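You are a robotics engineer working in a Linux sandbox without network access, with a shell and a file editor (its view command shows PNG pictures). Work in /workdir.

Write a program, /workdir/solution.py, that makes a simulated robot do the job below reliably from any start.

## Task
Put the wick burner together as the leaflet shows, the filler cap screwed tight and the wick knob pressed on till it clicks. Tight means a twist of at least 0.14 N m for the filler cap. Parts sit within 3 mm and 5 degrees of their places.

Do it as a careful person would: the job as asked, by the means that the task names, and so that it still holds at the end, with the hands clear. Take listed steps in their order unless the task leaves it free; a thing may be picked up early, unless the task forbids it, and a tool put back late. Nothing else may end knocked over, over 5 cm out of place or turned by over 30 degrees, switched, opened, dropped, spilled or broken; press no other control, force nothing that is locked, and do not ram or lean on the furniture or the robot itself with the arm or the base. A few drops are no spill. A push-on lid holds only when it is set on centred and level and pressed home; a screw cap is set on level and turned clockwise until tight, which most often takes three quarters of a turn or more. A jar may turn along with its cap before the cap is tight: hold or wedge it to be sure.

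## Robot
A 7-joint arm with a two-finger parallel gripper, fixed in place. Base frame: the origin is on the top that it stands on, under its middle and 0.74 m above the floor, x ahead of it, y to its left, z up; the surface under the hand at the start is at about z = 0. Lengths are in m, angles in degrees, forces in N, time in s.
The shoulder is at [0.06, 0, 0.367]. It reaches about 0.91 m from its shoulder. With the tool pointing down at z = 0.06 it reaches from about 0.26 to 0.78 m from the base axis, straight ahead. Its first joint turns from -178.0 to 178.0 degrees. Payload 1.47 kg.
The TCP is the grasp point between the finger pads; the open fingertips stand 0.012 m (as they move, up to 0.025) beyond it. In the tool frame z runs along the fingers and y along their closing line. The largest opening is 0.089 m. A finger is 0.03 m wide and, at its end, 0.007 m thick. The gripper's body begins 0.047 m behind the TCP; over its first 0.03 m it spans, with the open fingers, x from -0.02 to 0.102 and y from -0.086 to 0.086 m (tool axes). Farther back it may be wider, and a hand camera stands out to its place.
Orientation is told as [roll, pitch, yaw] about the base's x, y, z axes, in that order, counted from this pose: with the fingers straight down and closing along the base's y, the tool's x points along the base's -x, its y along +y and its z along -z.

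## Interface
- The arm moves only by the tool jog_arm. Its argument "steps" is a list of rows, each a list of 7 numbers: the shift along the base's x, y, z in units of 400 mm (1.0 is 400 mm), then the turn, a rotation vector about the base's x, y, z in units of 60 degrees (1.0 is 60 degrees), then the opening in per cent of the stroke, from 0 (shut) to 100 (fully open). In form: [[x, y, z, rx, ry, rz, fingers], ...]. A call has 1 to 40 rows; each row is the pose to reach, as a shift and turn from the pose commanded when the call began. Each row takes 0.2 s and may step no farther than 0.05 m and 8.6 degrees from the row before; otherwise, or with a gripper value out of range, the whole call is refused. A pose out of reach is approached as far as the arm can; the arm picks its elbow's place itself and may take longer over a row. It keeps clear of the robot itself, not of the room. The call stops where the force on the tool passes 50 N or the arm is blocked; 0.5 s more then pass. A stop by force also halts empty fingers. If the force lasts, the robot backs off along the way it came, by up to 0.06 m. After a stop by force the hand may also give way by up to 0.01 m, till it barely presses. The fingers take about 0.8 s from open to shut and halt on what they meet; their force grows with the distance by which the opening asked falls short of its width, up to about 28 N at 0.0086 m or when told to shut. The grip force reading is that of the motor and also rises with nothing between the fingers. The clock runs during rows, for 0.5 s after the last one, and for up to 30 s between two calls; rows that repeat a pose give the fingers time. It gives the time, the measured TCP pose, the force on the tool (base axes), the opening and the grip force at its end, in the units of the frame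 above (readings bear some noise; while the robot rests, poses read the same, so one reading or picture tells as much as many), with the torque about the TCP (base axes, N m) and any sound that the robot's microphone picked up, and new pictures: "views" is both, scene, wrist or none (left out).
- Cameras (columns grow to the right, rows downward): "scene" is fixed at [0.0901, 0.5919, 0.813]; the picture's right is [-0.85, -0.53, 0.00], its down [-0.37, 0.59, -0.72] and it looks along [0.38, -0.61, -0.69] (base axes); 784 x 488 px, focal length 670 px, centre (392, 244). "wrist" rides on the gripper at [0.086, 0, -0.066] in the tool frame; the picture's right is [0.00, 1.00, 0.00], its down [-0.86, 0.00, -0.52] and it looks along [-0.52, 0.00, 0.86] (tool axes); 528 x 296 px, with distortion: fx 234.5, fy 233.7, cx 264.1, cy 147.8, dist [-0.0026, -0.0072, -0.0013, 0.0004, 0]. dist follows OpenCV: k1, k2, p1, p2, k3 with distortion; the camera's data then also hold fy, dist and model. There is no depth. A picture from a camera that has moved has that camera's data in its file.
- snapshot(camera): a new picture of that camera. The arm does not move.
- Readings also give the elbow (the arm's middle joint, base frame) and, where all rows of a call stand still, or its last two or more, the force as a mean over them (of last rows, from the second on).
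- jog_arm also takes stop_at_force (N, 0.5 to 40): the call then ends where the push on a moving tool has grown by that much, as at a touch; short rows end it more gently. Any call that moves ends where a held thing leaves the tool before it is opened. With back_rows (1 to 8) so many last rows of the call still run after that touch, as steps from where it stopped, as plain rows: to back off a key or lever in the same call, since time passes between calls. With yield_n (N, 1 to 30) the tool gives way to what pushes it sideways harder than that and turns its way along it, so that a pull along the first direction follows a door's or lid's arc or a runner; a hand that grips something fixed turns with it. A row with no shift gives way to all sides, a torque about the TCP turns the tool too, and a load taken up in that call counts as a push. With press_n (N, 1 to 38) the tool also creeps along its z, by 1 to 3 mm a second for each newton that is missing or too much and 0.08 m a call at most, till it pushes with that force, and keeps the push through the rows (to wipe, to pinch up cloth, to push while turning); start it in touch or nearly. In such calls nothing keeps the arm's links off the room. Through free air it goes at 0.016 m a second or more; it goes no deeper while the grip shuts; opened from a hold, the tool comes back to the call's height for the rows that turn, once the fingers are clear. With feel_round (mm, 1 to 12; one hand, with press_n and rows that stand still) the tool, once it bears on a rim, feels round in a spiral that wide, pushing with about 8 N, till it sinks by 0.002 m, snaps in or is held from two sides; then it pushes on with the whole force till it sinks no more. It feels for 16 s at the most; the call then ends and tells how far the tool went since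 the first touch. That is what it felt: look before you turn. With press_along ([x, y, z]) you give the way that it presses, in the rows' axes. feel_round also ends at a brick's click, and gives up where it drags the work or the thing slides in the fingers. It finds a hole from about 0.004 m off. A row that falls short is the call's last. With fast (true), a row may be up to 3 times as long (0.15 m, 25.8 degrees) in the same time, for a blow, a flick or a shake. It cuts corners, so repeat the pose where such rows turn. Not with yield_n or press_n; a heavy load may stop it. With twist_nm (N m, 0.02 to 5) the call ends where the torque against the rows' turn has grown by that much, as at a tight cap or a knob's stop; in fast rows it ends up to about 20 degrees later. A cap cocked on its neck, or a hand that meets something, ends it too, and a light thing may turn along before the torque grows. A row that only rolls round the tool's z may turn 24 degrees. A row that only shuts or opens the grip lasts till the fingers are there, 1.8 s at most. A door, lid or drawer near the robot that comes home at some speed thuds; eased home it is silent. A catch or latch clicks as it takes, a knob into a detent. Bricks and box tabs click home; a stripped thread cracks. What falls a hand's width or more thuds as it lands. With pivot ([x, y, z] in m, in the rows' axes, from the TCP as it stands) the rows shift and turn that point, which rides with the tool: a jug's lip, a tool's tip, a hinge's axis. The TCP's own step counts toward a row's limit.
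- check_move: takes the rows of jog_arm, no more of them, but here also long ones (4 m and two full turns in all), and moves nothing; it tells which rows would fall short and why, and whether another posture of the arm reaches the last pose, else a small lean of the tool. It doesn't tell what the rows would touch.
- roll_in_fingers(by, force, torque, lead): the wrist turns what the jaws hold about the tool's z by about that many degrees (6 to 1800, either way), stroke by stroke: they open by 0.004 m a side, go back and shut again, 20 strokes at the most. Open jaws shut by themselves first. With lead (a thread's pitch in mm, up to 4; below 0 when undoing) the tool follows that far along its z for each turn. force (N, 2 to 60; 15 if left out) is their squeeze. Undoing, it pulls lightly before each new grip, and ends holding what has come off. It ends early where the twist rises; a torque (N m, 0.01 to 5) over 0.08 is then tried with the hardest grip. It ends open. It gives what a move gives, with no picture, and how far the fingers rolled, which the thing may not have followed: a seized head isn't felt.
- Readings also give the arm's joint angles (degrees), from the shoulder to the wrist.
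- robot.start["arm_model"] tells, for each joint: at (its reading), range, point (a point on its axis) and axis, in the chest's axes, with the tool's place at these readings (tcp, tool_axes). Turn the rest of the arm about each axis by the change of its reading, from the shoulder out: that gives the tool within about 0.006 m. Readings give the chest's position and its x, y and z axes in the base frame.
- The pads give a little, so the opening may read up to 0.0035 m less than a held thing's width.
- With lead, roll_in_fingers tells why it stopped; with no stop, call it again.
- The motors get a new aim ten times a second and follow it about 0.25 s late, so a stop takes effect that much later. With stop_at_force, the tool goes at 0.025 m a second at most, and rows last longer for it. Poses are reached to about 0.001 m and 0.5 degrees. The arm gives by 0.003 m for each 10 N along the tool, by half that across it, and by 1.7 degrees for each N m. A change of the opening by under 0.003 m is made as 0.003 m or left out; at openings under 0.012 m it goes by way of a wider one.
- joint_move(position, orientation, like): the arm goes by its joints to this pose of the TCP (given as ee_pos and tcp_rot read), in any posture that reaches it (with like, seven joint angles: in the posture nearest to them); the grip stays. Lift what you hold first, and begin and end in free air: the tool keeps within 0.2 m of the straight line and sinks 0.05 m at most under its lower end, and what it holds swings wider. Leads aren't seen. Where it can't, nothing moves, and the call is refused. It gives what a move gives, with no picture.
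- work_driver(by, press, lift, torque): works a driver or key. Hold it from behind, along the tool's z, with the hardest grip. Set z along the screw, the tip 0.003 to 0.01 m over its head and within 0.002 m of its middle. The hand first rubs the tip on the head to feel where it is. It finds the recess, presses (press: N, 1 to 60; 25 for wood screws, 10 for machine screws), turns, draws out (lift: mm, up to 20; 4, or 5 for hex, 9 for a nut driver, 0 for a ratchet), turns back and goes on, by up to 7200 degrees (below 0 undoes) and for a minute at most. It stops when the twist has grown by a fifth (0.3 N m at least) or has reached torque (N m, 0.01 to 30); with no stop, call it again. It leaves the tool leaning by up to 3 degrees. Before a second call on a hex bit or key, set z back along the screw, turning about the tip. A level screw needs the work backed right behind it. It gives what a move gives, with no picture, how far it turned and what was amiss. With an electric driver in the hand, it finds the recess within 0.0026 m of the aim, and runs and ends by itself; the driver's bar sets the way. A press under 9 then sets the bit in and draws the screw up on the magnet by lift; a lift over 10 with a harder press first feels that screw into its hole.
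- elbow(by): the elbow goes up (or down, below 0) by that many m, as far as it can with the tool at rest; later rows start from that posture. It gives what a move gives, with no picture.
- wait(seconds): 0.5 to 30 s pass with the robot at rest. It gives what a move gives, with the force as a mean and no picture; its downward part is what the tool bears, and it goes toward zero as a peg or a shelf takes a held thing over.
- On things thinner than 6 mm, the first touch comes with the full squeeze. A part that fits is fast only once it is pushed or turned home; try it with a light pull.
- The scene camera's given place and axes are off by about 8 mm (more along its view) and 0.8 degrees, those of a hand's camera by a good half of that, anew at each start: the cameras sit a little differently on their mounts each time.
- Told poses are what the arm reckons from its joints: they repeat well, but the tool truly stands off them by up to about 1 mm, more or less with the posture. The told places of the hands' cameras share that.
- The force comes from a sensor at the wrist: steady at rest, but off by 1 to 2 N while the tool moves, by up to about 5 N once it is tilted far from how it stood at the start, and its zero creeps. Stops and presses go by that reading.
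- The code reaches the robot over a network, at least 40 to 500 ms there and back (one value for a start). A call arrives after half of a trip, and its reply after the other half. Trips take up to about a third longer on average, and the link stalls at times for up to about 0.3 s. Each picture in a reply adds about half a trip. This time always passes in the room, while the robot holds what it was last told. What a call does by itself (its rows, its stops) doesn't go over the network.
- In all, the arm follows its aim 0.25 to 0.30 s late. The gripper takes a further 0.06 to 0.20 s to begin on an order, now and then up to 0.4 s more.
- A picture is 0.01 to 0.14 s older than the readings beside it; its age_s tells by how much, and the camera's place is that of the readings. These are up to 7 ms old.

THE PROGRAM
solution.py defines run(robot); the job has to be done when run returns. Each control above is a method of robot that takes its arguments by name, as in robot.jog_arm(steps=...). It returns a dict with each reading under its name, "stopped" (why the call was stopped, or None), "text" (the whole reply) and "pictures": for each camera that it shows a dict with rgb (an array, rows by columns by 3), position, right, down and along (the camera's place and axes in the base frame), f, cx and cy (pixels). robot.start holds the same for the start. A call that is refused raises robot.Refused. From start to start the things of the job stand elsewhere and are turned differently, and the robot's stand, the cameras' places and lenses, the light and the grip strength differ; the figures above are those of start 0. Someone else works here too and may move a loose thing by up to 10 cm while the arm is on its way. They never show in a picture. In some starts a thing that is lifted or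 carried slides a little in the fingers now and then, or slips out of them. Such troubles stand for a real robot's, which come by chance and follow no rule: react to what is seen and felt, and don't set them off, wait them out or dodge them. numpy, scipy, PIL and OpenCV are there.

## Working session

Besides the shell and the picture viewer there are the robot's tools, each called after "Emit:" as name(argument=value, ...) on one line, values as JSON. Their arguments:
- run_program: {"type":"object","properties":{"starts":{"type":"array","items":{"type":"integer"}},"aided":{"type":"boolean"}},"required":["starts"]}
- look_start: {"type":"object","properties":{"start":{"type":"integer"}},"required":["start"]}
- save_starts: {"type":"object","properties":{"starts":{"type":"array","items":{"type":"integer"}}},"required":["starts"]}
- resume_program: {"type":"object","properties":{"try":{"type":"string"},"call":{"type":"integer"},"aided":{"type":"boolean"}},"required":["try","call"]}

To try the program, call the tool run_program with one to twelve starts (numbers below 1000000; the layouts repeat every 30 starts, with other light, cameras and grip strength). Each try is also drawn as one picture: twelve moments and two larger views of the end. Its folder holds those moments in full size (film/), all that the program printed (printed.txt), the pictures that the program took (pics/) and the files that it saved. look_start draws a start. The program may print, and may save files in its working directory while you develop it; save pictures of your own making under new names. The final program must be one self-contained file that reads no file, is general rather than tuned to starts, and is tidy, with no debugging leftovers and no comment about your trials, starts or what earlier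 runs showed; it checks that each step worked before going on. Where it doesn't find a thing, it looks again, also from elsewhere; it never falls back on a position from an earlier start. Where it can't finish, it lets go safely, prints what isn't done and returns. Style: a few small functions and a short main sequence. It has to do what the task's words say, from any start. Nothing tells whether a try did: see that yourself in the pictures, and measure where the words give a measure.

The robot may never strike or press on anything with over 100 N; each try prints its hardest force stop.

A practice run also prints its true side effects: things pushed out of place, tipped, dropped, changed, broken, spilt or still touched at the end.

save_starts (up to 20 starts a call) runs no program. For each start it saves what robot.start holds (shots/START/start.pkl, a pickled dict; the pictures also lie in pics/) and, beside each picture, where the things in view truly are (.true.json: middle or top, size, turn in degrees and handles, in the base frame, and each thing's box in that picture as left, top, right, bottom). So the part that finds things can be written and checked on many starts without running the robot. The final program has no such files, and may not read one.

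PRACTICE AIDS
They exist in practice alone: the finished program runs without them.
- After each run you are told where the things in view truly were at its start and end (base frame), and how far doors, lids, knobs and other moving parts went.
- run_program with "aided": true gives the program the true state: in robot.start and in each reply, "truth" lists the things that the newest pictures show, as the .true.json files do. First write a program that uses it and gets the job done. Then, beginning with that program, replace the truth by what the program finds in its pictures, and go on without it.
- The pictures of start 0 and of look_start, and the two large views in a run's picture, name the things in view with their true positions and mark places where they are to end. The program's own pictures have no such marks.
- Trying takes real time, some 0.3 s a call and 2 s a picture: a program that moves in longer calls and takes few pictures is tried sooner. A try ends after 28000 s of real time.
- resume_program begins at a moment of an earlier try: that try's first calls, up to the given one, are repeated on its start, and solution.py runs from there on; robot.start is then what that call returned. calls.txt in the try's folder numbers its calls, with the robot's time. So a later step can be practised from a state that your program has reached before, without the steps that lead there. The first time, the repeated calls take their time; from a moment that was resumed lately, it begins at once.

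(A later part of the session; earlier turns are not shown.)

```bash
cd /workdir && cat dev/p4_job.py
```

```text
# ---------------------------------------------------------------- the bench

SEEN = 0.27
HOVER = 0.08
REACH = 0.93
LEANS = (-34, -28, -22, -15, -8, 0, 8, 16, 24, 30, 35, 40)


def extent(shape):
    return max(apart(s.at, UP) + s.r for s in shape.solids)


class Bench:
    """What is known of the table: the things' shapes and poses, its first and latest pictures and its hue."""

    def __init__(self):
        self.shapes = {"tank": TANK, "leaflet": LEAFLET, "wick holder": HOLDER}
        self.shapes.update((name, part.shape) for name, part in PARTS.items())
        self.parts, self.holes, self.poses, self.upset = dict(PARTS), dict(zip(WICKS, HOLES)), {}, set()
        self.before, self.shots, self.hue = [], [], None

    @property
    def tank(self):
        return self.poses["tank"]

    @property
    def outward(self):
        return bearing(self.tank[:3] - SHOULDER)

    def on_tank(self, seat):
        return upright(placed(seat[:3], self.tank), self.tank[5] + seat[5])

    def solids(self, *but):
        return [s for name, pose in self.poses.items() if name not in but for s in solids_at(self.shapes[name], pose)]

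    def put(self, name, pose):
        """Notes where a thing is. The wicks that are left in their holes go with the holder."""
        self.poses[name] = pose
        if name == "wick holder":
            self.poses.update((wick, upright(placed(hole, pose))) for wick, hole in self.holes.items())
        elif name in self.holes and apart(pose, placed(self.holes[name], self.poses["wick holder"])) > 0.012:
            del self.holes[name]

    def lose(self, name, place):
        """Notes that a part has come down at a place, whichever way up."""
        self.put(name, upright(place[:3] * [1, 1, 0], self.poses[name][5]))
        self.upset.add(name)

    def join(self, name, seat, distinct):
        """Makes a part one with the tank. Its edges, if distinct, help to find the tank from then on."""
        tank, shape = self.shapes["tank"], self.shapes.pop(name)
        self.shapes["tank"] = tank._replace(solids=tank.solids + solids_at(shape, seat),
                                            edges=tank.edges + [moved(edge, seat) for edge in shape.edges if distinct])
        del self.poses[name]
        self.upset.discard(name)

    def ring(self, shots, places, radius):
        """The shares of a ring round each place that show as bare table and as something else."""
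        bare, shown = np.zeros((2, len(places)))
        for shot in shots:
            pixels = shot.project(places[:, None] + polar(radius, np.arange(0, 360, 20)))
            bare += (shot.shows(pixels) & (np.linalg.norm(shot.hue(pixels) - self.hue, axis=-1) < 0.08)).sum(1)
            shown += shot.shows(pixels).sum(1)
        return np.array([bare, shown - bare]) / (shown + 2)

    def cleared(self, shots, name, near, span=0.0):
        """The pictures with all other things round a place masked."""
        others = [s for s in self.solids(name, *self.holes) if apart(s.at, near) < span + 0.35]
        return [shot.without([s._replace(r=s.r + 0.002, bore=0) for s in others]) for shot in shots]

    def seek(self, name, shots, near, span, swing=180):
        """The match and the pose of a thing with bare table round it. An upset part must be where nothing else was."""
        def merit(places):
            share = (2 * self.ring(shots, places, extent(shape) + 0.015)[0]).clip(0, 1)
            if name == "wick holder" or shape.rough and shape.period > 1:
                share *= self.ring(shots, places, 0.4 * extent(shape))[1]
            if name in self.upset:
                share *= (1.5 - 1.5 * self.ring(self.before, places, 0.5 * extent(shape))[1]).clip(0, 1)
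            return share * (apart(places, SHOULDER) < REACH)

        shots, near, found = self.cleared(shots, name, near, span), near * [1, 1, 0, 0, 0, 1], []
        parts = [PARTS[name], *FALLEN.get(name, [])[:1]] if name in self.upset else []
        for shape in [part.shape for part in parts] or [self.shapes[name]]:
            found.append(find(shape, shots, near, span, merit, 180 if parts else swing))
        return max(found, key=first)


# ---------------------------------------------------------------- choosing where the hand goes

def hand_points(gap):
    return np.vstack([box_points(box, 0.006) for box in finger_boxes(gap) + BODY])


def hull_points(shape):
    return np.vstack([s.at + polar(s.r, np.arange(0, 360, 30), z) for s in shape.solids for z in (s.z0, s.z1)])


def clearance(points, solids, least=0.02):
    """The least distance from the points to the solids, taken as reaching down to the table."""
    low, high = points.min(0), points.max(0)
    for s in solids:
        if s.z1 + least > low[2] and apart(s.at, s.at.clip(low, high)) < s.r + least:
            radius = apart(points, s.at)
            gaps = np.array([np.maximum(radius - s.r, s.bore - radius if s.bore else -1), points[:, 2] - s.z1])
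            least = min(least, np.linalg.norm(gaps.clip(0), axis=0).min())
    return least


def strain(tcp, axes, hover):
    """How awkward it is to come down to a hand pose. The arm sways where its shoulder and wrist are both straight."""
    twist, lean = abs(twist_of(tcp, axes)), lean_of(axes)
    if lean < 20 or axes[2, 0] < 0:
        allowed = twist < (155 if lean < 20 else 80)
    else:
        allowed = 135 < twist < 165 or twist < 80 and apart(tcp, SHOULDER) > 0.6
    if not allowed:
        return np.inf
    shoulder, elbow, wrist = np.transpose([posture(tcp + h * way_up(axes), axes)[0] for h in np.linspace(0, hover, 4)])
    if elbow.min() < 29 or elbow.max() > 174:
        return np.inf
    sway, cramp = max(0, 25 - np.hypot(shoulder, wrist).min()), max(0, -35 - shoulder.min())
    return lean * (2 + np.sin(np.radians(twist))) + 0.03 * twist + 2 * (sway + cramp)


def room_for(hand, tcp, axes, solids):
    """How near the hand's points or the forearm come to the solids or the table."""
    points = tcp + hand @ axes.T
    forearm = clearance(posture(tcp, axes)[1], solids, 0.08) - 0.045
    return min(clearance(points, solids), forearm, 4 * points[:, 2].min())


def approach(arm, options, gap, solids, hover=0.0):
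    """Takes the hand to above the best pose in reach: easy, roomy, untried, with no drawback. Returns its number."""
    if abs(arm.reply["joint angles"][2]) > 45:
        arm.home(outward_of(arm.tcp, arm.axes))
    hand, ranked = hand_points(gap), []
    laden = np.vstack([hand, placed(hull_points(arm.part.shape), arm.hold)]) if arm.part else hand
    for number, (tcp, axes, *drawback) in enumerate(options):
        cost = strain(tcp, axes, hover) + sum(drawback)
        room = room_for(hand, tcp, axes, solids) if cost < np.inf else 0
        if room > 0.001 and lean_of(axes) > 20:
            room = min(room, *(room_for(laden, tcp + s * hover * way_up(axes), axes, solids) for s in (0.4, 1)))
        tries = sum(np.linalg.norm(tcp - at) < 0.08 and axes[:, 0] @ way > 0.7 for at, way in arm.tried)
        if room > 0.001:
            ranked.append((cost + 0.08 / (room + 0.001) + 10 * tries, number))
    for cost, number in sorted(ranked)[:150]:
        tcp, axes, *_ = options[number]
        above = tcp + hover * way_up(axes)
        if arm.reaches(arm.route(above, axes) + [(tcp - 0.007 * way_up(axes), axes)]) and arm.travel(above, axes):
            arm.tried.append((tcp, axes[:, 0]))
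            note("chose #%d of %d twist %.0f lean %.0f room %.1f posture %s" % (sorted(ranked).index((cost, number)), len(ranked), twist_of(tcp, axes), np.degrees(np.arcsin(axes[2, 0])), 1e3 * room_for(hand, tcp, axes, solids), np.round(posture(tcp, axes)[0])), np.round(arm.reply["joint angles"])) #DBG
            return number
    raise Blocked("the hand cannot get there")


def grips(part, pose):
    """The hand poses that would grip a part, with their drawbacks.

    A grip should be central and, on a part that is to be tipped, leaning well to the side that is to rise.
    """
    for way in part.ways:
        for heading in pose[5] + way + np.array([90, -90] if part.wall else [90]):
            for lean in (-34, 35) if part.wall and part.brink else LEANS:
                axes, slope = attitude(heading, lean), np.sin(np.radians(lean))
                leverage = abs(lean) if len(part.ends) > 1 else -lean * np.cos(np.radians(way))
                drawback = 8 * max(0, 34 - leverage) if part.ends else 0
                for off in np.unique([-part.play, 0, part.play]):
                    middle = polar(part.wall, pose[5] + way, part.tip + 0.015 * abs(slope))
                    middle += polar(part.ahead * slope + off, heading)
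                    yield pose[:3] + middle - fingertip(part.width) * axes[:, 2], axes, drawback + 200 * bool(off)


# ---------------------------------------------------------------- finding the things

def find_tank(arm, rough):
    """Looks for the tank with the hand camera, first at its rough place and then round about."""
    for swing in (0, 30, -30, 60, -60, 90, -90):
        heading = bearing(rough - SHOULDER) + swing
        near = PLINTH.at + polar(np.clip(apart(rough, SHOULDER), 0.35, 0.6), heading)
        shot = arm.view(*facing(near, heading, 10, 0.42))
        _, drum = find(DRUM, [shot], upright(near), 0.25)
        _, tank = find(TANK, [shot], drum, 0.01)
        if match(TANK, refine(TANK, tank, [shot], LOOSE), [shot])[0] > 0.45:
            return tank
    raise Trouble("the tank is not to be seen")


def calibrate(arm, tank):
    """Finds how the hand camera sits on its mount from views round the tank. Returns the tank's pose."""
    marks = np.vstack([TUBES + 0.08 * UP, POSTS + 0.06 * UP, POSTS + 0.15 * UP])
    outward, views = bearing(tank[:3] - SHOULDER), []

    def misfit(x):
        points = placed(marks, upright([x[0], x[1], 0], x[2]))
        return np.concatenate([(shot.project(points, x[3:]) - pixels).ravel() for shot, pixels in views]
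                              + [x[3:6] / 0.003, x[6:] / 0.2])

    for heading, lean in 3 * [(0, 0), (40, 30), (110, 5), (-35, 35), (-100, -5)]:
        arm.robot.tag = "calibrate" #DBG
        shot = arm.view(*facing(tank[:3] + 0.075 * UP, outward + heading, lean, 0.26))
        _, drum = find(DRUM, [shot], tank, 0.12)
        _, seen = find(TANK, [shot], upright(drum, tank[5]), 0.01, swing=30)
        fit = refine(TANK, seen, [shot], LOOSE, (6, 4, 2.5, 1.5, 1.5))
        note("view %.2f" % match(TANK, fit, [shot])[0], fit) #DBG
        if apart(seen, tank) > 0.012:
            tank, views = seen, []
        if match(TANK, fit, [shot])[0] > 0.5:
            views.append((shot, shot.project(placed(marks, fit))))
            x = least_squares(misfit, np.r_[tank[[0, 1, 5]], arm.mount]).x
            tank, arm.mount[:] = upright([x[0], x[1], 0], x[2]), x[3:]
        if len(views) == 5:
            note("calibrated", x, np.abs(misfit(x)[:-6]).max()) #DBG
            turned = [upright(tank, tank[5] + yaw) for yaw in (0, 120, 240)]
            return max(turned, key=lambda pose: match(TANK, pose, [shot for shot, _ in views])[0])
    raise Trouble("the tank is not to be made out")


def scan(arm, bench, swing=0):
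    """Takes pictures of the whole table."""
    arm.robot.tag = "scan" #DBG
    bench.shots = []
    for out, heading, lean in ((-0.24, -75, 8), (-0.24, 75, 8), (0, 0, 20), (0.25, 0, 32), (0.2, -50, 20)):
        point = bench.tank[:3] + polar(out, bench.outward)
        bench.shots.append(arm.view(*facing(point, bench.outward + heading + swing, lean, 0.45)))


def look_at(arm, bench, name, headings=range(0, 360, 30), leans=(-15, 0, 15, 30), distance=None):
    """A picture of a thing with nothing in the way, not even what the hand holds."""
    point, solids = bench.poses[name][:3], bench.solids(name)
    aside = np.copysign(0.13, arm.hold[1]) if arm.part else 0
    views = [facing(point + polar(aside, heading - 90), heading, lean, distance or arm.high + 0.1)
             for heading in bench.outward + np.array(headings) for lean in ((0,) if arm.part else leans)]
    clear = [(tcp, axes) for tcp, axes in views
             if not hidden(point[None] + 0.025 * UP, tcp + axes @ LENS, solids + [PLINTH], 0.02)[0]] or views
    arm.robot.tag = name + " above" #DBG
    approach(arm, clear, arm.opening, solids)
    return arm.shot()


def examine(arm, bench, name):
    """Looks at a part from all round to tell whether it stands on its foot, lies on its side or stands on its head."""
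    near, size, shots, fits = bench.poses[name], extent(FALLEN[name][0].shape), [], []
    for side in range(-120, 121, 60):
        with suppress(Blocked):
            shots.append(look_at(arm, bench, name, (side - 20, side, side + 20), (-19,), 0.12 + 2.5 * size))
    shots = bench.cleared(shots or [look_at(arm, bench, name)], name, near)
    for part in (PARTS[name], *FALLEN[name]):
        _, pose = find(part.shape, shots, near, size)
        for way in (pose, upright(pose, pose[5] + 180)):
            hole = match(part.hole, way, shots, slack=0.0005)[0] - SEEN if part.hole else 0
            fits.append((match(part.shape, way, shots)[0] + max(hole, -0.01), way, part))
    score, pose, part = max(fits, key=first)
    note("examined", len(shots), [round(float(f[0]), 2) for f in fits]) #DBG
    report(arm, name, pose, "examined " + ("lying" if part.shape.period > 1 else "inverted" if part.brink else "standing")) #DBG
    bench.parts[name], bench.shapes[name], bench.poses[name] = part, part.shape, pose
    return score > SEEN


def locate(arm, bench, name):
    """Finds a thing where it was last seen or, failing that, anywhere on the table. Returns a picture of it."""
    swing = 45 if name in bench.poses else 180
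    for attempt in range(4):
        if attempt > 1:
            scan(arm, bench, 25 * (-1) ** attempt)
        if attempt > 1 or name not in bench.poses:
            score, bench.poses[name] = bench.seek(name, bench.shots, bench.tank, 0.6, swing)
            report(arm, name, bench.poses[name], "scan %.2f" % score) #DBG
        shot, upset = look_at(arm, bench, name), name in bench.upset
        score, pose = bench.seek(name, [shot], bench.poses[name], 0.006, 20)
        if score < 1.5 * SEEN or swing > 45 or upset:
            better, elsewhere = bench.seek(name, [shot], bench.poses[name], 0.3 if upset else 0.13, swing)
            if better > score + 0.03:
                score, pose = better, elsewhere
        report(arm, name, pose, "above %.2f" % score) #DBG
        if score > SEEN:
            bench.put(name, pose)
            if not upset or name not in FALLEN or examine(arm, bench, name):
                bench.upset.discard(name)
                return shot
        elif name in PARTS and swing == 45:
            bench.upset.add(name)
    if swing > 45:
        del bench.poses[name]
    raise Trouble(f"the {name} is not to be seen")


def check_others(bench, shot, name):
    """Follows any other thing that the picture shows to have left its place."""
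    for other, pose in list(bench.poses.items()):
        middle = pose[None, :3] + 0.005 * UP
        if other in (name, "leaflet", *WICKS, *bench.upset) or not shot.shows(shot.project(middle[None])).all() \
                or hidden(middle, shot.camera()[0], bench.solids(other) + [PLINTH], 0.015)[0]:
            continue
        if match(bench.shapes[other], pose, [shot], slack=0.002)[0] < SEEN / 2:
            score, found = bench.seek(other, [shot], pose, 0.11, 45)
            note("check", other, "%.2f" % score, found - pose) #DBG
            if score > 1.3 * SEEN:
                bench.put(other, found)


def survey(arm, bench):
    """Finds the tank, the leaflet and all the parts."""
    _, rough = find(DRUM, [Shot(arm.robot.start["pictures"]["scene"])], upright(polar(0.35, 0)), 0.72)
    arm.home(np.clip(bearing(rough[:3] - SHOULDER), -90, 90))
    bench.put("tank", calibrate(arm, find_tank(arm, rough[:3])))
    report(arm, "tank", bench.tank, "calibrated") #DBG
    LOG.append(("mount", arm.mount.copy())) #DBG
    scan(arm, bench)
    rings = [shot.project(bench.tank[:3] + polar(0.16, np.arange(0, 360, 3))[None]) for shot in bench.shots]
    bench.hue = np.median(np.vstack([shot.hue(ring)[shot.shows(ring)] for shot, ring in zip(bench.shots, rings)]), 0)
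    score, leaflet = find(SHEET, [shot.without(bench.solids()) for shot in bench.shots], bench.tank, 0.5)
    report(arm, "leaflet", leaflet, "%.2f" % score) #DBG
    if score > SEEN / 2:
        bench.put("leaflet", leaflet)
    for name in ("wind shield", "filler cap", "pan support", "flame spreader", "wick holder", "wide sleeve",
                 "narrow sleeve", "wick knob"):
        arm.tried.clear()
        with suppress(Trouble):
            locate(arm, bench, name)
    bench.before = [shot.without(bench.solids()) for shot in bench.shots]
```

```bash
cd /workdir && cat dev/p5_steps.py dev/main.py
```

```text
# ---------------------------------------------------------------- the steps

def draw_near(arm, bench, name):
    """Hooks the shut fingertips into a ring that lies too far off and draws it towards the robot."""
    def hooking(shift, lean):
        axes = attitude(gap + 180, lean)
        return pose[:3] + shift + polar(0.045, gap, 0.004 + 0.015 * abs(axes[2, 0])) - fingertip(0) * axes[:, 2], axes

    pose, solids = bench.poses[name], bench.solids(name)
    pulls = polar(apart(pose, SHOULDER) - 0.67, bearing(SHOULDER - pose[:3]) + np.array([0, 15, -15, 30, -30]))
    pull = max(pulls, key=lambda pull: clearance(np.linspace(pose[:3], pose[:3] + pull, 5), solids, 0.11))
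    gap = bearing(pull) + wrap(pose[5] + 30 - bearing(pull), 60)
    arm.opening = 0
    tcp, axes = hooking(0, LEANS[approach(arm, [hooking(0, lean) for lean in LEANS], 0, solids, 0.04)])
    if arm.move(tcp, axes, pace=0.004, stop_at_force=4):
        arm.touch(*hooking(pull, 0), force=10)
    note("drawn", arm.tcp - tcp, arm.reply["force"]) #DBG
    bench.put(name, pose + upright((arm.tcp - tcp) * [1, 1, 0]))
    arm.move(arm.tcp - 0.008 * pull / np.linalg.norm(pull))
    arm.move(arm.tcp + 0.04 * UP, pace=0.008)


def reach_for(arm, part, pose, solids):
    """Takes the open hand to above a part. Returns the part as it is to be gripped, the hold and its drawback."""
    options, arm.opening = list(grips(part, pose)), part.width + 0.01
    try:
        tcp, axes, drawback = options[approach(arm, options, arm.opening, solids, HOVER)]
    except Blocked:
        if not part.awry:
            raise
        return reach_for(arm, part.awry, pose, solids)
    return part, in_hand(tcp, axes, pose), drawback


def grasp(arm, part, pose, hold):
    """Comes down round a part, shuts the fingers on it and lifts it."""
    tcp, axes = hand_for(hold, pose)
    arm.move(tcp + 0.035 * way_up(axes), axes)
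    arm.touch(tcp, axes)
    if apart(arm.tcp, tcp) > 0.007 or arm.tcp[2] > tcp[2] + 0.004:
        raise Trouble("the fingers do not get round it")
    arm.hold = in_hand(arm.tcp, arm.axes, pose)
    arm.hold[1] = hold[1]
    arm.set_opening(0)
    note("gap", arm.reply["finger_gap"], arm.reply["force"]) #DBG
    if not -part.give < arm.reply["finger_gap"] - part.width < 0.004:
        raise Trouble("the grip missed")
    arm.part = part._replace(width=arm.reply["finger_gap"])
    arm.move(tcp + 0.03 * way_up(axes), axes, pace=0.008)
    arm.move(tcp + HOVER * way_up(axes), axes, rest=1)
    check_hold(arm, "lifted") #DBG


def pick(arm, bench, name):
    """Finds a part and picks it up. Tells whether the grip will do for fitting it."""
    thing = "wick holder" if name in bench.holes else name
    check_others(bench, locate(arm, bench, thing), thing)
    if name == "pan support" and apart(bench.poses[name], SHOULDER) > 0.73:
        draw_near(arm, bench, name)
        locate(arm, bench, name)
    part, hold, drawback = reach_for(arm, bench.parts[name], bench.poses[name], bench.solids(name, thing))
    arm.robot.tag = name + " look" #DBG
    score, pose = spot(part.shape, [arm.shot()], bench.poses[name], 0.008, 0 if part.brink else 8)
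    report(arm, name, pose, "look %.2f drawback %.0f width %.0f" % (score, drawback, 1e3 * part.width)) #DBG
    if score > SEEN:
        bench.put(name, pose)
        bench.upset.discard(name)
    elif not part.brink:
        if name in bench.upset:
            del bench.holes[name]
        raise Trouble("it is not where it was")
    grasp(arm, part, bench.poses[name], hold)
    return not part.brink and (name in WICKS or lean_of(arm.axes) < 17 and not drawback)


def neighbour(bench, name):
    """The loose part that leaves the hand the least room at a part."""
    hand, options = hand_points(PARTS[name].width + 0.01), grips(bench.parts[name], bench.poses[name])
    ranked = sorted(((strain(tcp, axes, HOVER) + drawback, tcp, axes) for tcp, axes, drawback in options), key=first)
    easy = [grip for cost, *grip in ranked[:50] if cost < np.inf]
    overlaps = {other: sum(room_for(hand, *grip, solids_at(bench.shapes[other], pose)) < 0.003 for grip in easy)
                for other, pose in bench.poses.items() if other in PARTS and other not in (name, *WICKS)}
    if not any(overlaps.values()):
        raise Trouble("it is out of reach")
    return max(overlaps, key=overlaps.get)


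def carry(arm, bench, places, rise):
    """Carries the held part to above the best of some poses, each with its drawback. Returns its number."""
    options = [(*hand_for(arm.hold, pose + upright(0.002 * UP)), drawback) for pose, drawback in places]
    return approach(arm, options, arm.part.width + 0.006, bench.solids(arm.part.name), rise + HOVER)


def lower(arm, pose, rise):
    """Lowers the held part towards a pose until it bears. Returns how far above the pose it is then."""
    tcp, axes = hand_for(arm.hold, pose)
    arm.move(tcp + (rise + 0.003) * way_up(axes), axes, pace=0.004, rest=1, stop_at_force=4)
    arm.touch(tcp - 0.008 * UP, axes, pace=0.001)
    note("foot above seat %.1f" % (1e3 * (arm.carried[2] - pose[2])), arm.reply["force"]) #DBG
    return arm.carried[2] - pose[2]


def settle(arm, pose, rise):
    """Lowers the held part onto its seat, dabbing round about while it only meets the ledge that is rise above it.

    The ledge seems higher if the part has slid down in the fingers.
    """
    ledge, middle = rise, np.zeros(3)
    for shift in (middle, *polar(0.0016, range(0, 360, 60)), middle, *polar(0.003, range(0, 360, 45)), middle):
        height = lower(arm, pose + upright(shift), ledge)
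        if -0.005 < height < ledge - 0.6 * rise:
            return
        if not 0 < height < rise + 0.009:
            break
        ledge = max(ledge, height)
        arm.move(arm.tcp + (ledge + 0.003 - height) * UP, pace=0.008)
    raise Trouble("it does not meet its seat")


def release(arm):
    arm.set_opening(arm.part.width + 0.006)
    arm.move(arm.tcp + 0.03 * way_up(arm.axes), pace=0.008)


def free_places(bench, name, shun):
    """Bare, roomy places for a part on the table, in easy reach and away from a place."""
    radius, solids = extent(bench.shapes[name]), bench.solids(name)
    grid = polar(*np.meshgrid(np.arange(0.3, 0.73, 0.03), bench.outward + np.arange(-80, 80, 2))).reshape(-1, 3)
    places, shots = SHOULDER * [1, 1, 0] + grid, [shot.without(solids) for shot in bench.shots]
    bare = np.minimum(*(bench.ring(shots, places, ring)[0] for ring in (radius / 2, radius + 0.025)))
    places = places[(bare > 0.75) & (apart(places, shun) > radius + 0.18)]
    rooms = np.array([clearance(place[None], solids, radius + 0.05) - radius for place in places])
    rooms[bench.ring(shots, places, radius + 0.07)[0] < 0.8] *= 0.6
    places = places[rooms > min(0.045, 0.7 * rooms.max(initial=0.02))]
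    return places[::len(places) // 60 + 1]


def tippings(arm, places):
    """Poses and drawbacks for a fallen part: tipped past its balance or else left as it is, in line with the arm."""
    part, line = arm.part, turn(arm.hold[3:])[1]
    middle = hull_points(part.shape).mean(0)
    least = np.degrees(np.arctan2(part.brink, middle[2])) + 18
    tilts = np.copysign(1, line[0]) * np.outer(part.ends, np.arange(90, min(least, 89), -8)).ravel()
    for place in places:
        for yaw in range(0, 360, 20):
            for tilt in tilts:
                axes, height = turn(yaw * UP) @ turn(tilt * line), part.brink * np.sin(np.radians(abs(tilt)))
                yield np.r_[(place - axes @ middle)[:2], height, angles(axes)], 5 * (90 - abs(tilt))
            off_line = abs(wrap(yaw + 90 - bearing(place - SHOULDER)))
            yield upright(place, yaw), 500 + off_line + 2000 * max(0, apart(place, SHOULDER) - 0.47)


def set_aside(arm, bench, shun):
    """Stands the held part on the table away from a place, or else where it came from. A fallen part is turned up."""
    name, down = arm.part.name, arm.part.brink
    places = free_places(bench, name, SHOULDER if down else shun)
    options = [(upright(place, yaw), 0) for place in places for yaw in range(0, 360, 20)]
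    options = [*(tippings(arm, places) if down else options), (bench.poses[name], 2000)]
    pose, _ = options[carry(arm, bench, options, 0)]
    note("aside at", pose) #DBG
    check_hold(arm, "aside") #DBG
    if not -0.012 < lower(arm, pose, 0.012) < 0.015:
        raise Trouble("it does not stand on the table")
    (bench.lose if down else bench.put)(name, pose)
    release(arm)


def fetch(arm, bench, name):
    """Gets a part freshly into a nearly upright hand, moving what is in the way."""
    for _ in range(6):
        if arm.part:
            set_aside(arm, bench, bench.poses[name])
        arm.home(bench.outward)
        try:
            if pick(arm, bench, name):
                return
        except Blocked:
            pick(arm, bench, neighbour(bench, name))
    raise Trouble("there is no good grip")


def sight_tank(arm, bench, shot):
    """Takes the tank's exact pose from a picture."""
    score, tank = spot(bench.shapes["tank"], [shot], bench.tank, 0.004)
    report(arm, "tank", tank, "sighted %.2f" % score) #DBG
    if score < 0.7 * SEEN:
        raise Trouble("the tank is not where it was")
    bench.put("tank", tank)


def aim(arm, bench):
    """Looks at the tank from over a seat, and at the pan support in the hand, which may have swung in the fingers."""
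    arm.robot.tag = arm.part.name + " hover" #DBG
    shot = arm.shot(whole=True)
    report(arm, arm.part.name, arm.carried, "hover by grip", hold=arm.hold.copy()) #DBG
    if arm.part.name == "pan support":
        pose = refine(arm.part.shape, arm.carried, [shot], LOOSE, (12, 8, 6, 4, 2.5, 1.5, 1.5))
        note("refit", match(arm.part.shape, pose, [shot]), match(arm.part.shape, arm.carried, [shot])) #DBG
        if match(arm.part.shape, pose, [shot]) > match(arm.part.shape, arm.carried, [shot]):
            arm.hold = in_hand(arm.tcp, arm.axes, pose)
        report(arm, arm.part.name, arm.carried, "hover by sight") #DBG
    sight_tank(arm, bench, shot.without(arm.part.shape.solids, arm.carried))


def place(arm, bench, name):
    """Fetches a part, sets it on its seat and lets go."""
    fetch(arm, bench, name)
    part, rise = arm.part, arm.part.ledge - arm.part.seat[2]
    locate(arm, bench, "tank")
    seats = [upright(part.seat, yaw) for yaw in part.ways]
    seat = seats[carry(arm, bench, [(bench.on_tank(seat), 0) for seat in seats], rise + 0.01)]
    aim(arm, bench)
    pose = bench.on_tank(seat)
    tcp, axes = hand_for(arm.hold, pose)
    arm.move(tcp + max(rise + 0.02, 0.115 - seat[2]) * UP, axes, pace=0.015, rest=1)
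    check_hold(arm, "close") #DBG
    settle(arm, pose, rise)
    bench.put(name, pose)
    release(arm)
    arm.move(arm.tcp + 0.06 * UP, rest=1)
    arm.robot.tag = name + " placed" #DBG


def stroke(arm, end):
    """Turns the gripped cap clockwise to a heading. Tells whether it is tight."""
    rest = arm.reply["ft_torque"][2]
    if arm.move(arm.tcp, attitude(end), twist_nm=0.15, press_n=4):
        return False
    for _ in range(min(int(wrap(heading_of(arm.axes) - end - 90) + 90) // 2, 12)):
        arm.jog([(arm.tcp, turn(-2 * UP) @ arm.axes)] * 3)
        note("twist %.0f %.3f" % (heading_of(arm.axes), arm.reply["ft_torque"][2] - rest)) #DBG
        if arm.reply["ft_torque"][2] - rest > 0.2:
            return True
    return False


def screw_tight(arm, bench, name):
    """Turns the cap in strokes through the widest sector that the posts leave the hand."""
    sight_tank(arm, bench, arm.shot().without(CAP.solids, bench.poses[name]))
    tcp = placed(NECK, bench.tank) + (0.063 + fingertip(0.03)) * UP
    hand, solids = hand_points(0.037), bench.solids(name)
    free = [heading for heading in bench.outward + np.arange(-150, 151, 5)
            if clearance(tcp + hand @ attitude(heading).T, solids) > 0.005]
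    end, *_, start = max(np.split(free, np.flatnonzero(np.diff(free) > 6) + 1), key=len)
    note("sector", start - bench.outward, end - bench.outward) #DBG
    arm.opening = 0.037
    arm.travel(tcp + 0.02 * UP, attitude(start))
    if not arm.touch(tcp, attitude(start)):
        raise Trouble("the fingers do not get round it")
    for turned in np.arange(0, 2000, start - end):
        arm.set_opening(0)
        if abs(arm.reply["finger_gap"] - 0.03) > 0.004:
            raise Lost(name, tcp)
        tight = stroke(arm, end)
        arm.set_opening(0.037)
        if tight:
            note("tight after", turned) #DBG
            bench.parts[name] = PARTS[name]._replace(seat=PARTS[name].seat - THREAD * UP)
            return arm.follow([(tcp + rise * UP, arm.axes) for rise in (0.01, 0.02, 0.09)], rest=1)
        arm.move(tcp, attitude(start), rest=1)
    raise Trouble("it does not get tight")


def press_home(arm, bench, name):
    """Presses on the knob with the shut fingertips, ever harder, until it clicks."""
    sight_tank(arm, bench, arm.shot())
    top = placed(SPINDLE, bench.tank) + (0.08 + fingertip(0)) * UP
    arm.set_opening(0)
    approach(arm, [(top, attitude(heading)) for heading in range(0, 360, 10)], 0, bench.solids(name), 0.03)
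    axes = attitude(heading_of(arm.axes))
    arm.move(top + 0.012 * UP, axes, pace=0.015, rest=1)
    rest = arm.reply["force"][2]
    arm.touch(top - 0.005 * UP, axes, pace=0.001)
    note("knob top %.1f" % (1e3 * (arm.tcp[2] - top[2]))) #DBG
    if arm.tcp[2] < top[2] - 0.0045:
        raise Lost(name, top)
    for _ in range(20):
        if "snap" in arm.reply["text"] or arm.reply["force"][2] - rest > 47:
            break
        arm.jog([(arm.tcp - 0.0012 * UP, arm.axes)] * 2)
    clicked = "snap" in arm.reply["text"]
    note("pressed", clicked, arm.reply["force"], 1e3 * (arm.tcp[2] - top[2])) #DBG
    arm.follow([(top + rise * UP, axes) for rise in (0.005, 0.01, 0.08)], rest=1)
    if not clicked:
        raise Trouble("it does not click")


def inspect(arm, bench, name):
    """Checks that a part shows on its seat, if need be from higher up, and makes it one with the tank."""
    arm.robot.tag = name + " done" #DBG
    shape, seat = bench.shapes[name], upright(bench.parts[name].seat)
    for look in (arm.shot, lambda: locate(arm, bench, "tank")):
        shot = look()
        sight_tank(arm, bench, shot.without(shape.solids, bench.on_tank(seat)))
        score, seen = spot(FITTED.get(name, shape), [shot], bench.on_tank(seat), 0.004)
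        report(arm, name, seen, "done %.2f off %.1f" % (score, 1e3 * apart(seen, bench.on_tank(seat)))) #DBG
        if score > 2 * SEEN and name not in FITTED:
            return bench.join(name, upright((seen - bench.tank)[:3] @ turn(bench.tank[3:])), True)
        if score > 0.7 * SEEN:
            return bench.join(name, seat, False)
    raise Lost(name, seen)


def back_off(arm):
    """Lets go of anything but a carried part and draws the hand back."""
    if not arm.part:
        arm.set_opening(arm.opening or min(arm.reply["finger_gap"] + 0.007, STROKE))
    if arm.tcp[2] < HIGH - 0.06:
        arm.move(arm.tcp + 0.06 * way_up(arm.axes), pace=0.008)


def fit(arm, bench, name):
    """Takes a part through its steps, backing off and trying again after any trouble."""
    steps, done = [place, *{"filler cap": [screw_tight], "wick knob": [press_home]}.get(name, []), inspect], 0
    arm.tried.clear()
    for attempt in range(8):
        try:
            if attempt:
                back_off(arm)
            for other in {"tank"} if done else bench.upset - {name}:
                locate(arm, bench, other)
            for step in steps[done:]:
                step(arm, bench, name)
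                done += 1
            return
        except (Trouble, arm.robot.Refused) as trouble:
            print(f"{name}: {trouble}")
            note("TROUBLE", name, trouble) #DBG
            arm.robot.tag = name + " trouble"; arm.shot(); report(arm, name, bench.poses.get(name, np.zeros(6)), "trouble") #DBG
            if isinstance(trouble, Lost):
                bench.lose(trouble.name, trouble.place)
                done = 0
            elif not done and name not in bench.holes and (attempt > 1 or bench.parts[name].brink):
                bench.upset.add(name)
    raise Trouble(f"the {name} could not be fitted")


def withdraw(arm, bench):
    """Puts down anything that the hand still holds and takes the hand clear."""
    with suppress(Trouble, arm.robot.Refused):
        back_off(arm)
        if arm.part:
            set_aside(arm, bench, SHOULDER)
    with suppress(Trouble, arm.robot.Refused):
        if arm.part:
            arm.touch(arm.tcp - arm.tcp[2] * UP, arm.axes)
            release(arm)
        arm.home(outward_of(arm.tcp, arm.axes))


def run(robot):
    robot = Spy(robot) #DBG
    arm, bench, left = Arm(robot), Bench(), list(PARTS)
    try:
        survey(arm, bench)
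        while left:
            note("=====", left[0]) #DBG
            fit(arm, bench, left[0])
            left.pop(0)
    except (Trouble, robot.Refused) as trouble:
        print(f"Not done: {', '.join(left)} ({trouble})")
    except Exception: dump(); raise #DBG
    withdraw(arm, bench)
    dump() #DBG
```

```bash
cd /workdir && cat dev/e14.py dev/devlog.py; cat tmp/ed.py; echo ----; cat tmp/l1.py; echo ----; cat tmp/lay.py; echo; ls; ls tmp | head -150
```

```text
PLAN = []
plain_jog = Arm.jog


def jog(self, poses, **feel):
    if self.part and PLAN and self.part.name == PLAN[0][0] and not feel and not self.part.brink:
        PLAN[0][1] -= len(poses)
        if PLAN[0][1] < 0:
            k, name = max(len(poses) + PLAN.pop(0)[1], 0), self.part.name
            rows = self.rows(poses)[:k + 4]
            for row in rows[k:]: row[6] = 100 * (self.part.width + 0.012) / STROKE
            self.reply = self.robot.jog_arm(steps=rows)
            self.part = None; self.stay()
            note("FORCED DROP", name, self.carried[:3])
            raise Lost(name, self.carried)
    return plain_jog(self, poses, **feel)


Arm.jog = jog


def run(robot):
    rng = np.random.default_rng(int(robot.start["pictures"]["scene"]["rgb"].sum()))
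    PLAN[:] = [[name, int(rng.integers(3, 60))] for name in ("filler cap", "wick knob")]
    robot = Spy(robot)
    arm, bench = Arm(robot), Bench()
    try:
        survey(arm, bench)
        for name in ("filler cap", "wick knob"):
            note("=====", name)
            try:
                fit(arm, bench, name)
            except Trouble as t:
                print("NOT DONE", t); withdraw(arm, bench)
            PLAN[:] = [p for p in PLAN if p[0] != name]
        withdraw(arm, bench)
    finally:
        dump()
import pickle,time
LOG=[]; TXT=[]; SPY=[]; T0=time.process_time()
def note(*a): TXT.append(('#%d t%.0f '%(SPY[0].n,SPY[0].last['time_s']) if SPY else '')+' '.join(str(x) for x in a))
def things(rep):
    D={}
    for t in rep.get('truth') or []: D.setdefault(t['name'],[]).append(t)
    return D
class Spy:
    def __init__(s,robot): s._r=robot; s.start=robot.start; s.Refused=robot.Refused; s.last=s.seen=robot.start; s.tag=''; s.n=0; s.verbose=False; SPY[:]=[s]; LOG[:]=[('start',robot.start)]; TXT[:]=[]; s.known=things(robot.start); s.calls=[]
    def __getattr__(s,name):
        f=getattr(s._r,name)
        def g(**kw):
            s.n+=1; rep=f(**kw)
            if name=='snapshot':
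                s.seen=rep; s.known.update(things(rep))
                LOG.append((s.tag,dict(s.last,pictures=rep['pictures'],truth=rep.get('truth'),call=s.n)))
            elif name!='check_move':
                s.last=rep
                extra=[l for l in rep['text'].split('\n') if l.split(':')[0] not in ('time_s','ee_pos','tcp_rot','force','ft_torque','finger_gap','grip_force','joint angles','elbow','chest position','chest axes','mean force','stops so far',"joints allow a turn about the tool's z of")]
                line='#%d %s t=%.0f %s %s F %s T %s gap %s %s J %s %s %s'%(s.n,name[:4],rep['time_s'],rep['ee_pos'],rep['tcp_rot'],rep['force'],rep['ft_torque'],rep['finger_gap'],rep['grip_force'],rep['joint angles'],{k:v for k,v in kw.items() if k!='steps'} or '',extra or '')
                s.calls.append(line)
                if extra: note('   !',extra)
            return rep
        return g
def dump():
    note('cpu %.0f'%(time.process_time()-T0))
    pickle.dump(LOG,open('log.pkl','wb')); open('notes.txt','w').write('\n'.join(TXT)+'\n'); open('moves.txt','w').write('\n'.join(SPY[0].calls)+'\n')

np.set_printoptions(suppress=True,linewidth=200,precision=4)
TRUE={'tank':'stove tank','narrow sleeve':'narrow burner sleeve','wide sleeve':'wide burner sleeve',**{f'wick {k}':'stove wick' for k in range(1,7)}}
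def report(arm,name,pose,what,**more):
    ts=arm.robot.known.get(TRUE.get(name,name))
    LOG[-1][1].setdefault('est',[]).append((name,what,np.array(pose),more)) if isinstance(LOG[-1][1],dict) else 0
    if not ts: return note(name,what,pose)
    t=min(ts,key=lambda t:np.linalg.norm(np.array(t['centre'])-pose[:3]))
    note(name,what,pose[:3].round(3),'true-est',((np.r_[t['centre'][:2],t['foot_top_z'][0]]-pose[:3])*1e3).round(1),'tilt',t['tilt'],'yaw',t['yaw'],pose[3:].round(1),'' if TRUE.get(name,name) in things(arm.robot.seen) else '(old)')
def check_hold(arm, what):
    if not arm.robot.known: return
    arm.robot.tag = arm.part.name + " " + what
    arm.shot(); report(arm, arm.part.name, arm.carried, what + " by grip", hold=arm.hold.copy())


def edit(p,*pairs):
    p='/workdir/dev/'+p+'.py'; s=open(p).read()
    for a,b in zip(pairs[::2],pairs[1::2]):
        assert s.count(a)==1,(p,a,s.count(a))
        s=s.replace(a,b)
    open(p,'w').write(s)
def redo(p,a,b,new):
    """replace from marker a up to marker b (None: end)"""
    p='/workdir/dev/'+p+'.py'; s=open(p).read(); i=s.index(a); j=s.index(b,i+1) if b else len(s)
    open(p,'w').write(s[:i]+new+s[j:])
----
exec(open('/workdir/tmp/lay.py').read())
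for st in range(int(sys.argv[1]),30,2):
    b=layout(st); out=[]
    for n,p in PARTS.items():
        if n not in b.poses: continue
        if n!='pan support':
          R=ranked(grips(p,b.poses[n]),p.width+.01,b.solids(n))
          if n=='wick knob' and b.poses[n][0]<.185: R=[r for r in R if abs(r[4])<(31 if b.poses[n][0]<.165 else 46) or b.poses[n][1]<-.08]
          if not R or abs(R[0][1])>17 or R[0][3]<3: out.append('%s r%.2f n%d %s'%(n,apart(b.poses[n],SHOULDER),len(R),[r[1:4] for r in R[:2]]))
        del b.poses[n]
    print(st,' | '.join(out),flush=True)
----
__name__='x'; exec(open('/workdir/tmp/cal.py').read())
import json,glob
note=lambda *a:None
for f in ('p4_job','p5_steps'): exec(open(f'/workdir/dev/{f}.py').read())
NAMES={'tank':'stove tank','narrow sleeve':'narrow burner sleeve','wide sleeve':'wide burner sleeve'}
def true_bench(things):
    T={t['name']:t for t in things}; b=Bench()
    for n in b.shapes:
        t=T.get(NAMES.get(n,n))
        if t:
            yaw=t['yaw']-90*(n in('tank','leaflet','pan support'))
            c=np.r_[t['centre'][:2],0]
            b.put(n,upright(c,yaw))
    return b
def layout(st): return true_bench([t for f in glob.glob(f'/workdir/shots/{st}/pics/*.true.json') for t in json.load(open(f))['things']])
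def ranked(options,gap,solids,hover=HOVER):
    hand,R=hand_points(gap),[]
    for tcp,axes in options:
        cost = strain(tcp, axes, hover)
        room = room_for(hand,tcp,axes,solids) if cost<np.inf else 0
        if room>0: R.append((cost+0.08/(room+0.001),round(np.degrees(np.arcsin(axes[2,0]))),round(wrap(heading_of(axes)-outward_of(tcp,axes))),round(room*1e3),round(heading_of(axes)+180)%360-180,tcp,axes))
    return sorted(R,key=lambda e:e[0])

build.sh
dev
pics
runs
shots
solution.py
start0
tmp
a.png
ba1.py
ba2.py
ba3.py
c1.py
c2.py
c3.py
c4.py
c5.py
c6.py
c7.py
c8.py
cal.py
d1.py
dev_031
dims.py
ed.py
ed1.py
ed2.py
ed3.py
ed4.py
ex.pkl
ex0.py
ex1.py
fitlib.py
fp.py
gr.py
h1.py
h2.py
hand.py
k1.py
kf.py
l1.py
l2.py
l3.py
lay.py
lg.py
ly.py
m1.py
mont.py
mv.sh
nv.sh
o0
o0.txt
o1
o1.txt
o2
o2.txt
o3.txt
ov.py
pl.py
pv.py
q1.py
q2.py
s0.png
s1.png
s1.py
s2.py
s3.py
s4.py
sheet.py
sheet0.png
sheet1.png
sheet2.png
sheet3.png
sheet4.png
sl.py
sl2.py
sup.pkl
sv.py
sv0.txt
sv1.txt
sv2.py
sv3.py
t1.py
t2.py
t3.py
v1.py
w1.py
x.py
zoom.py
```

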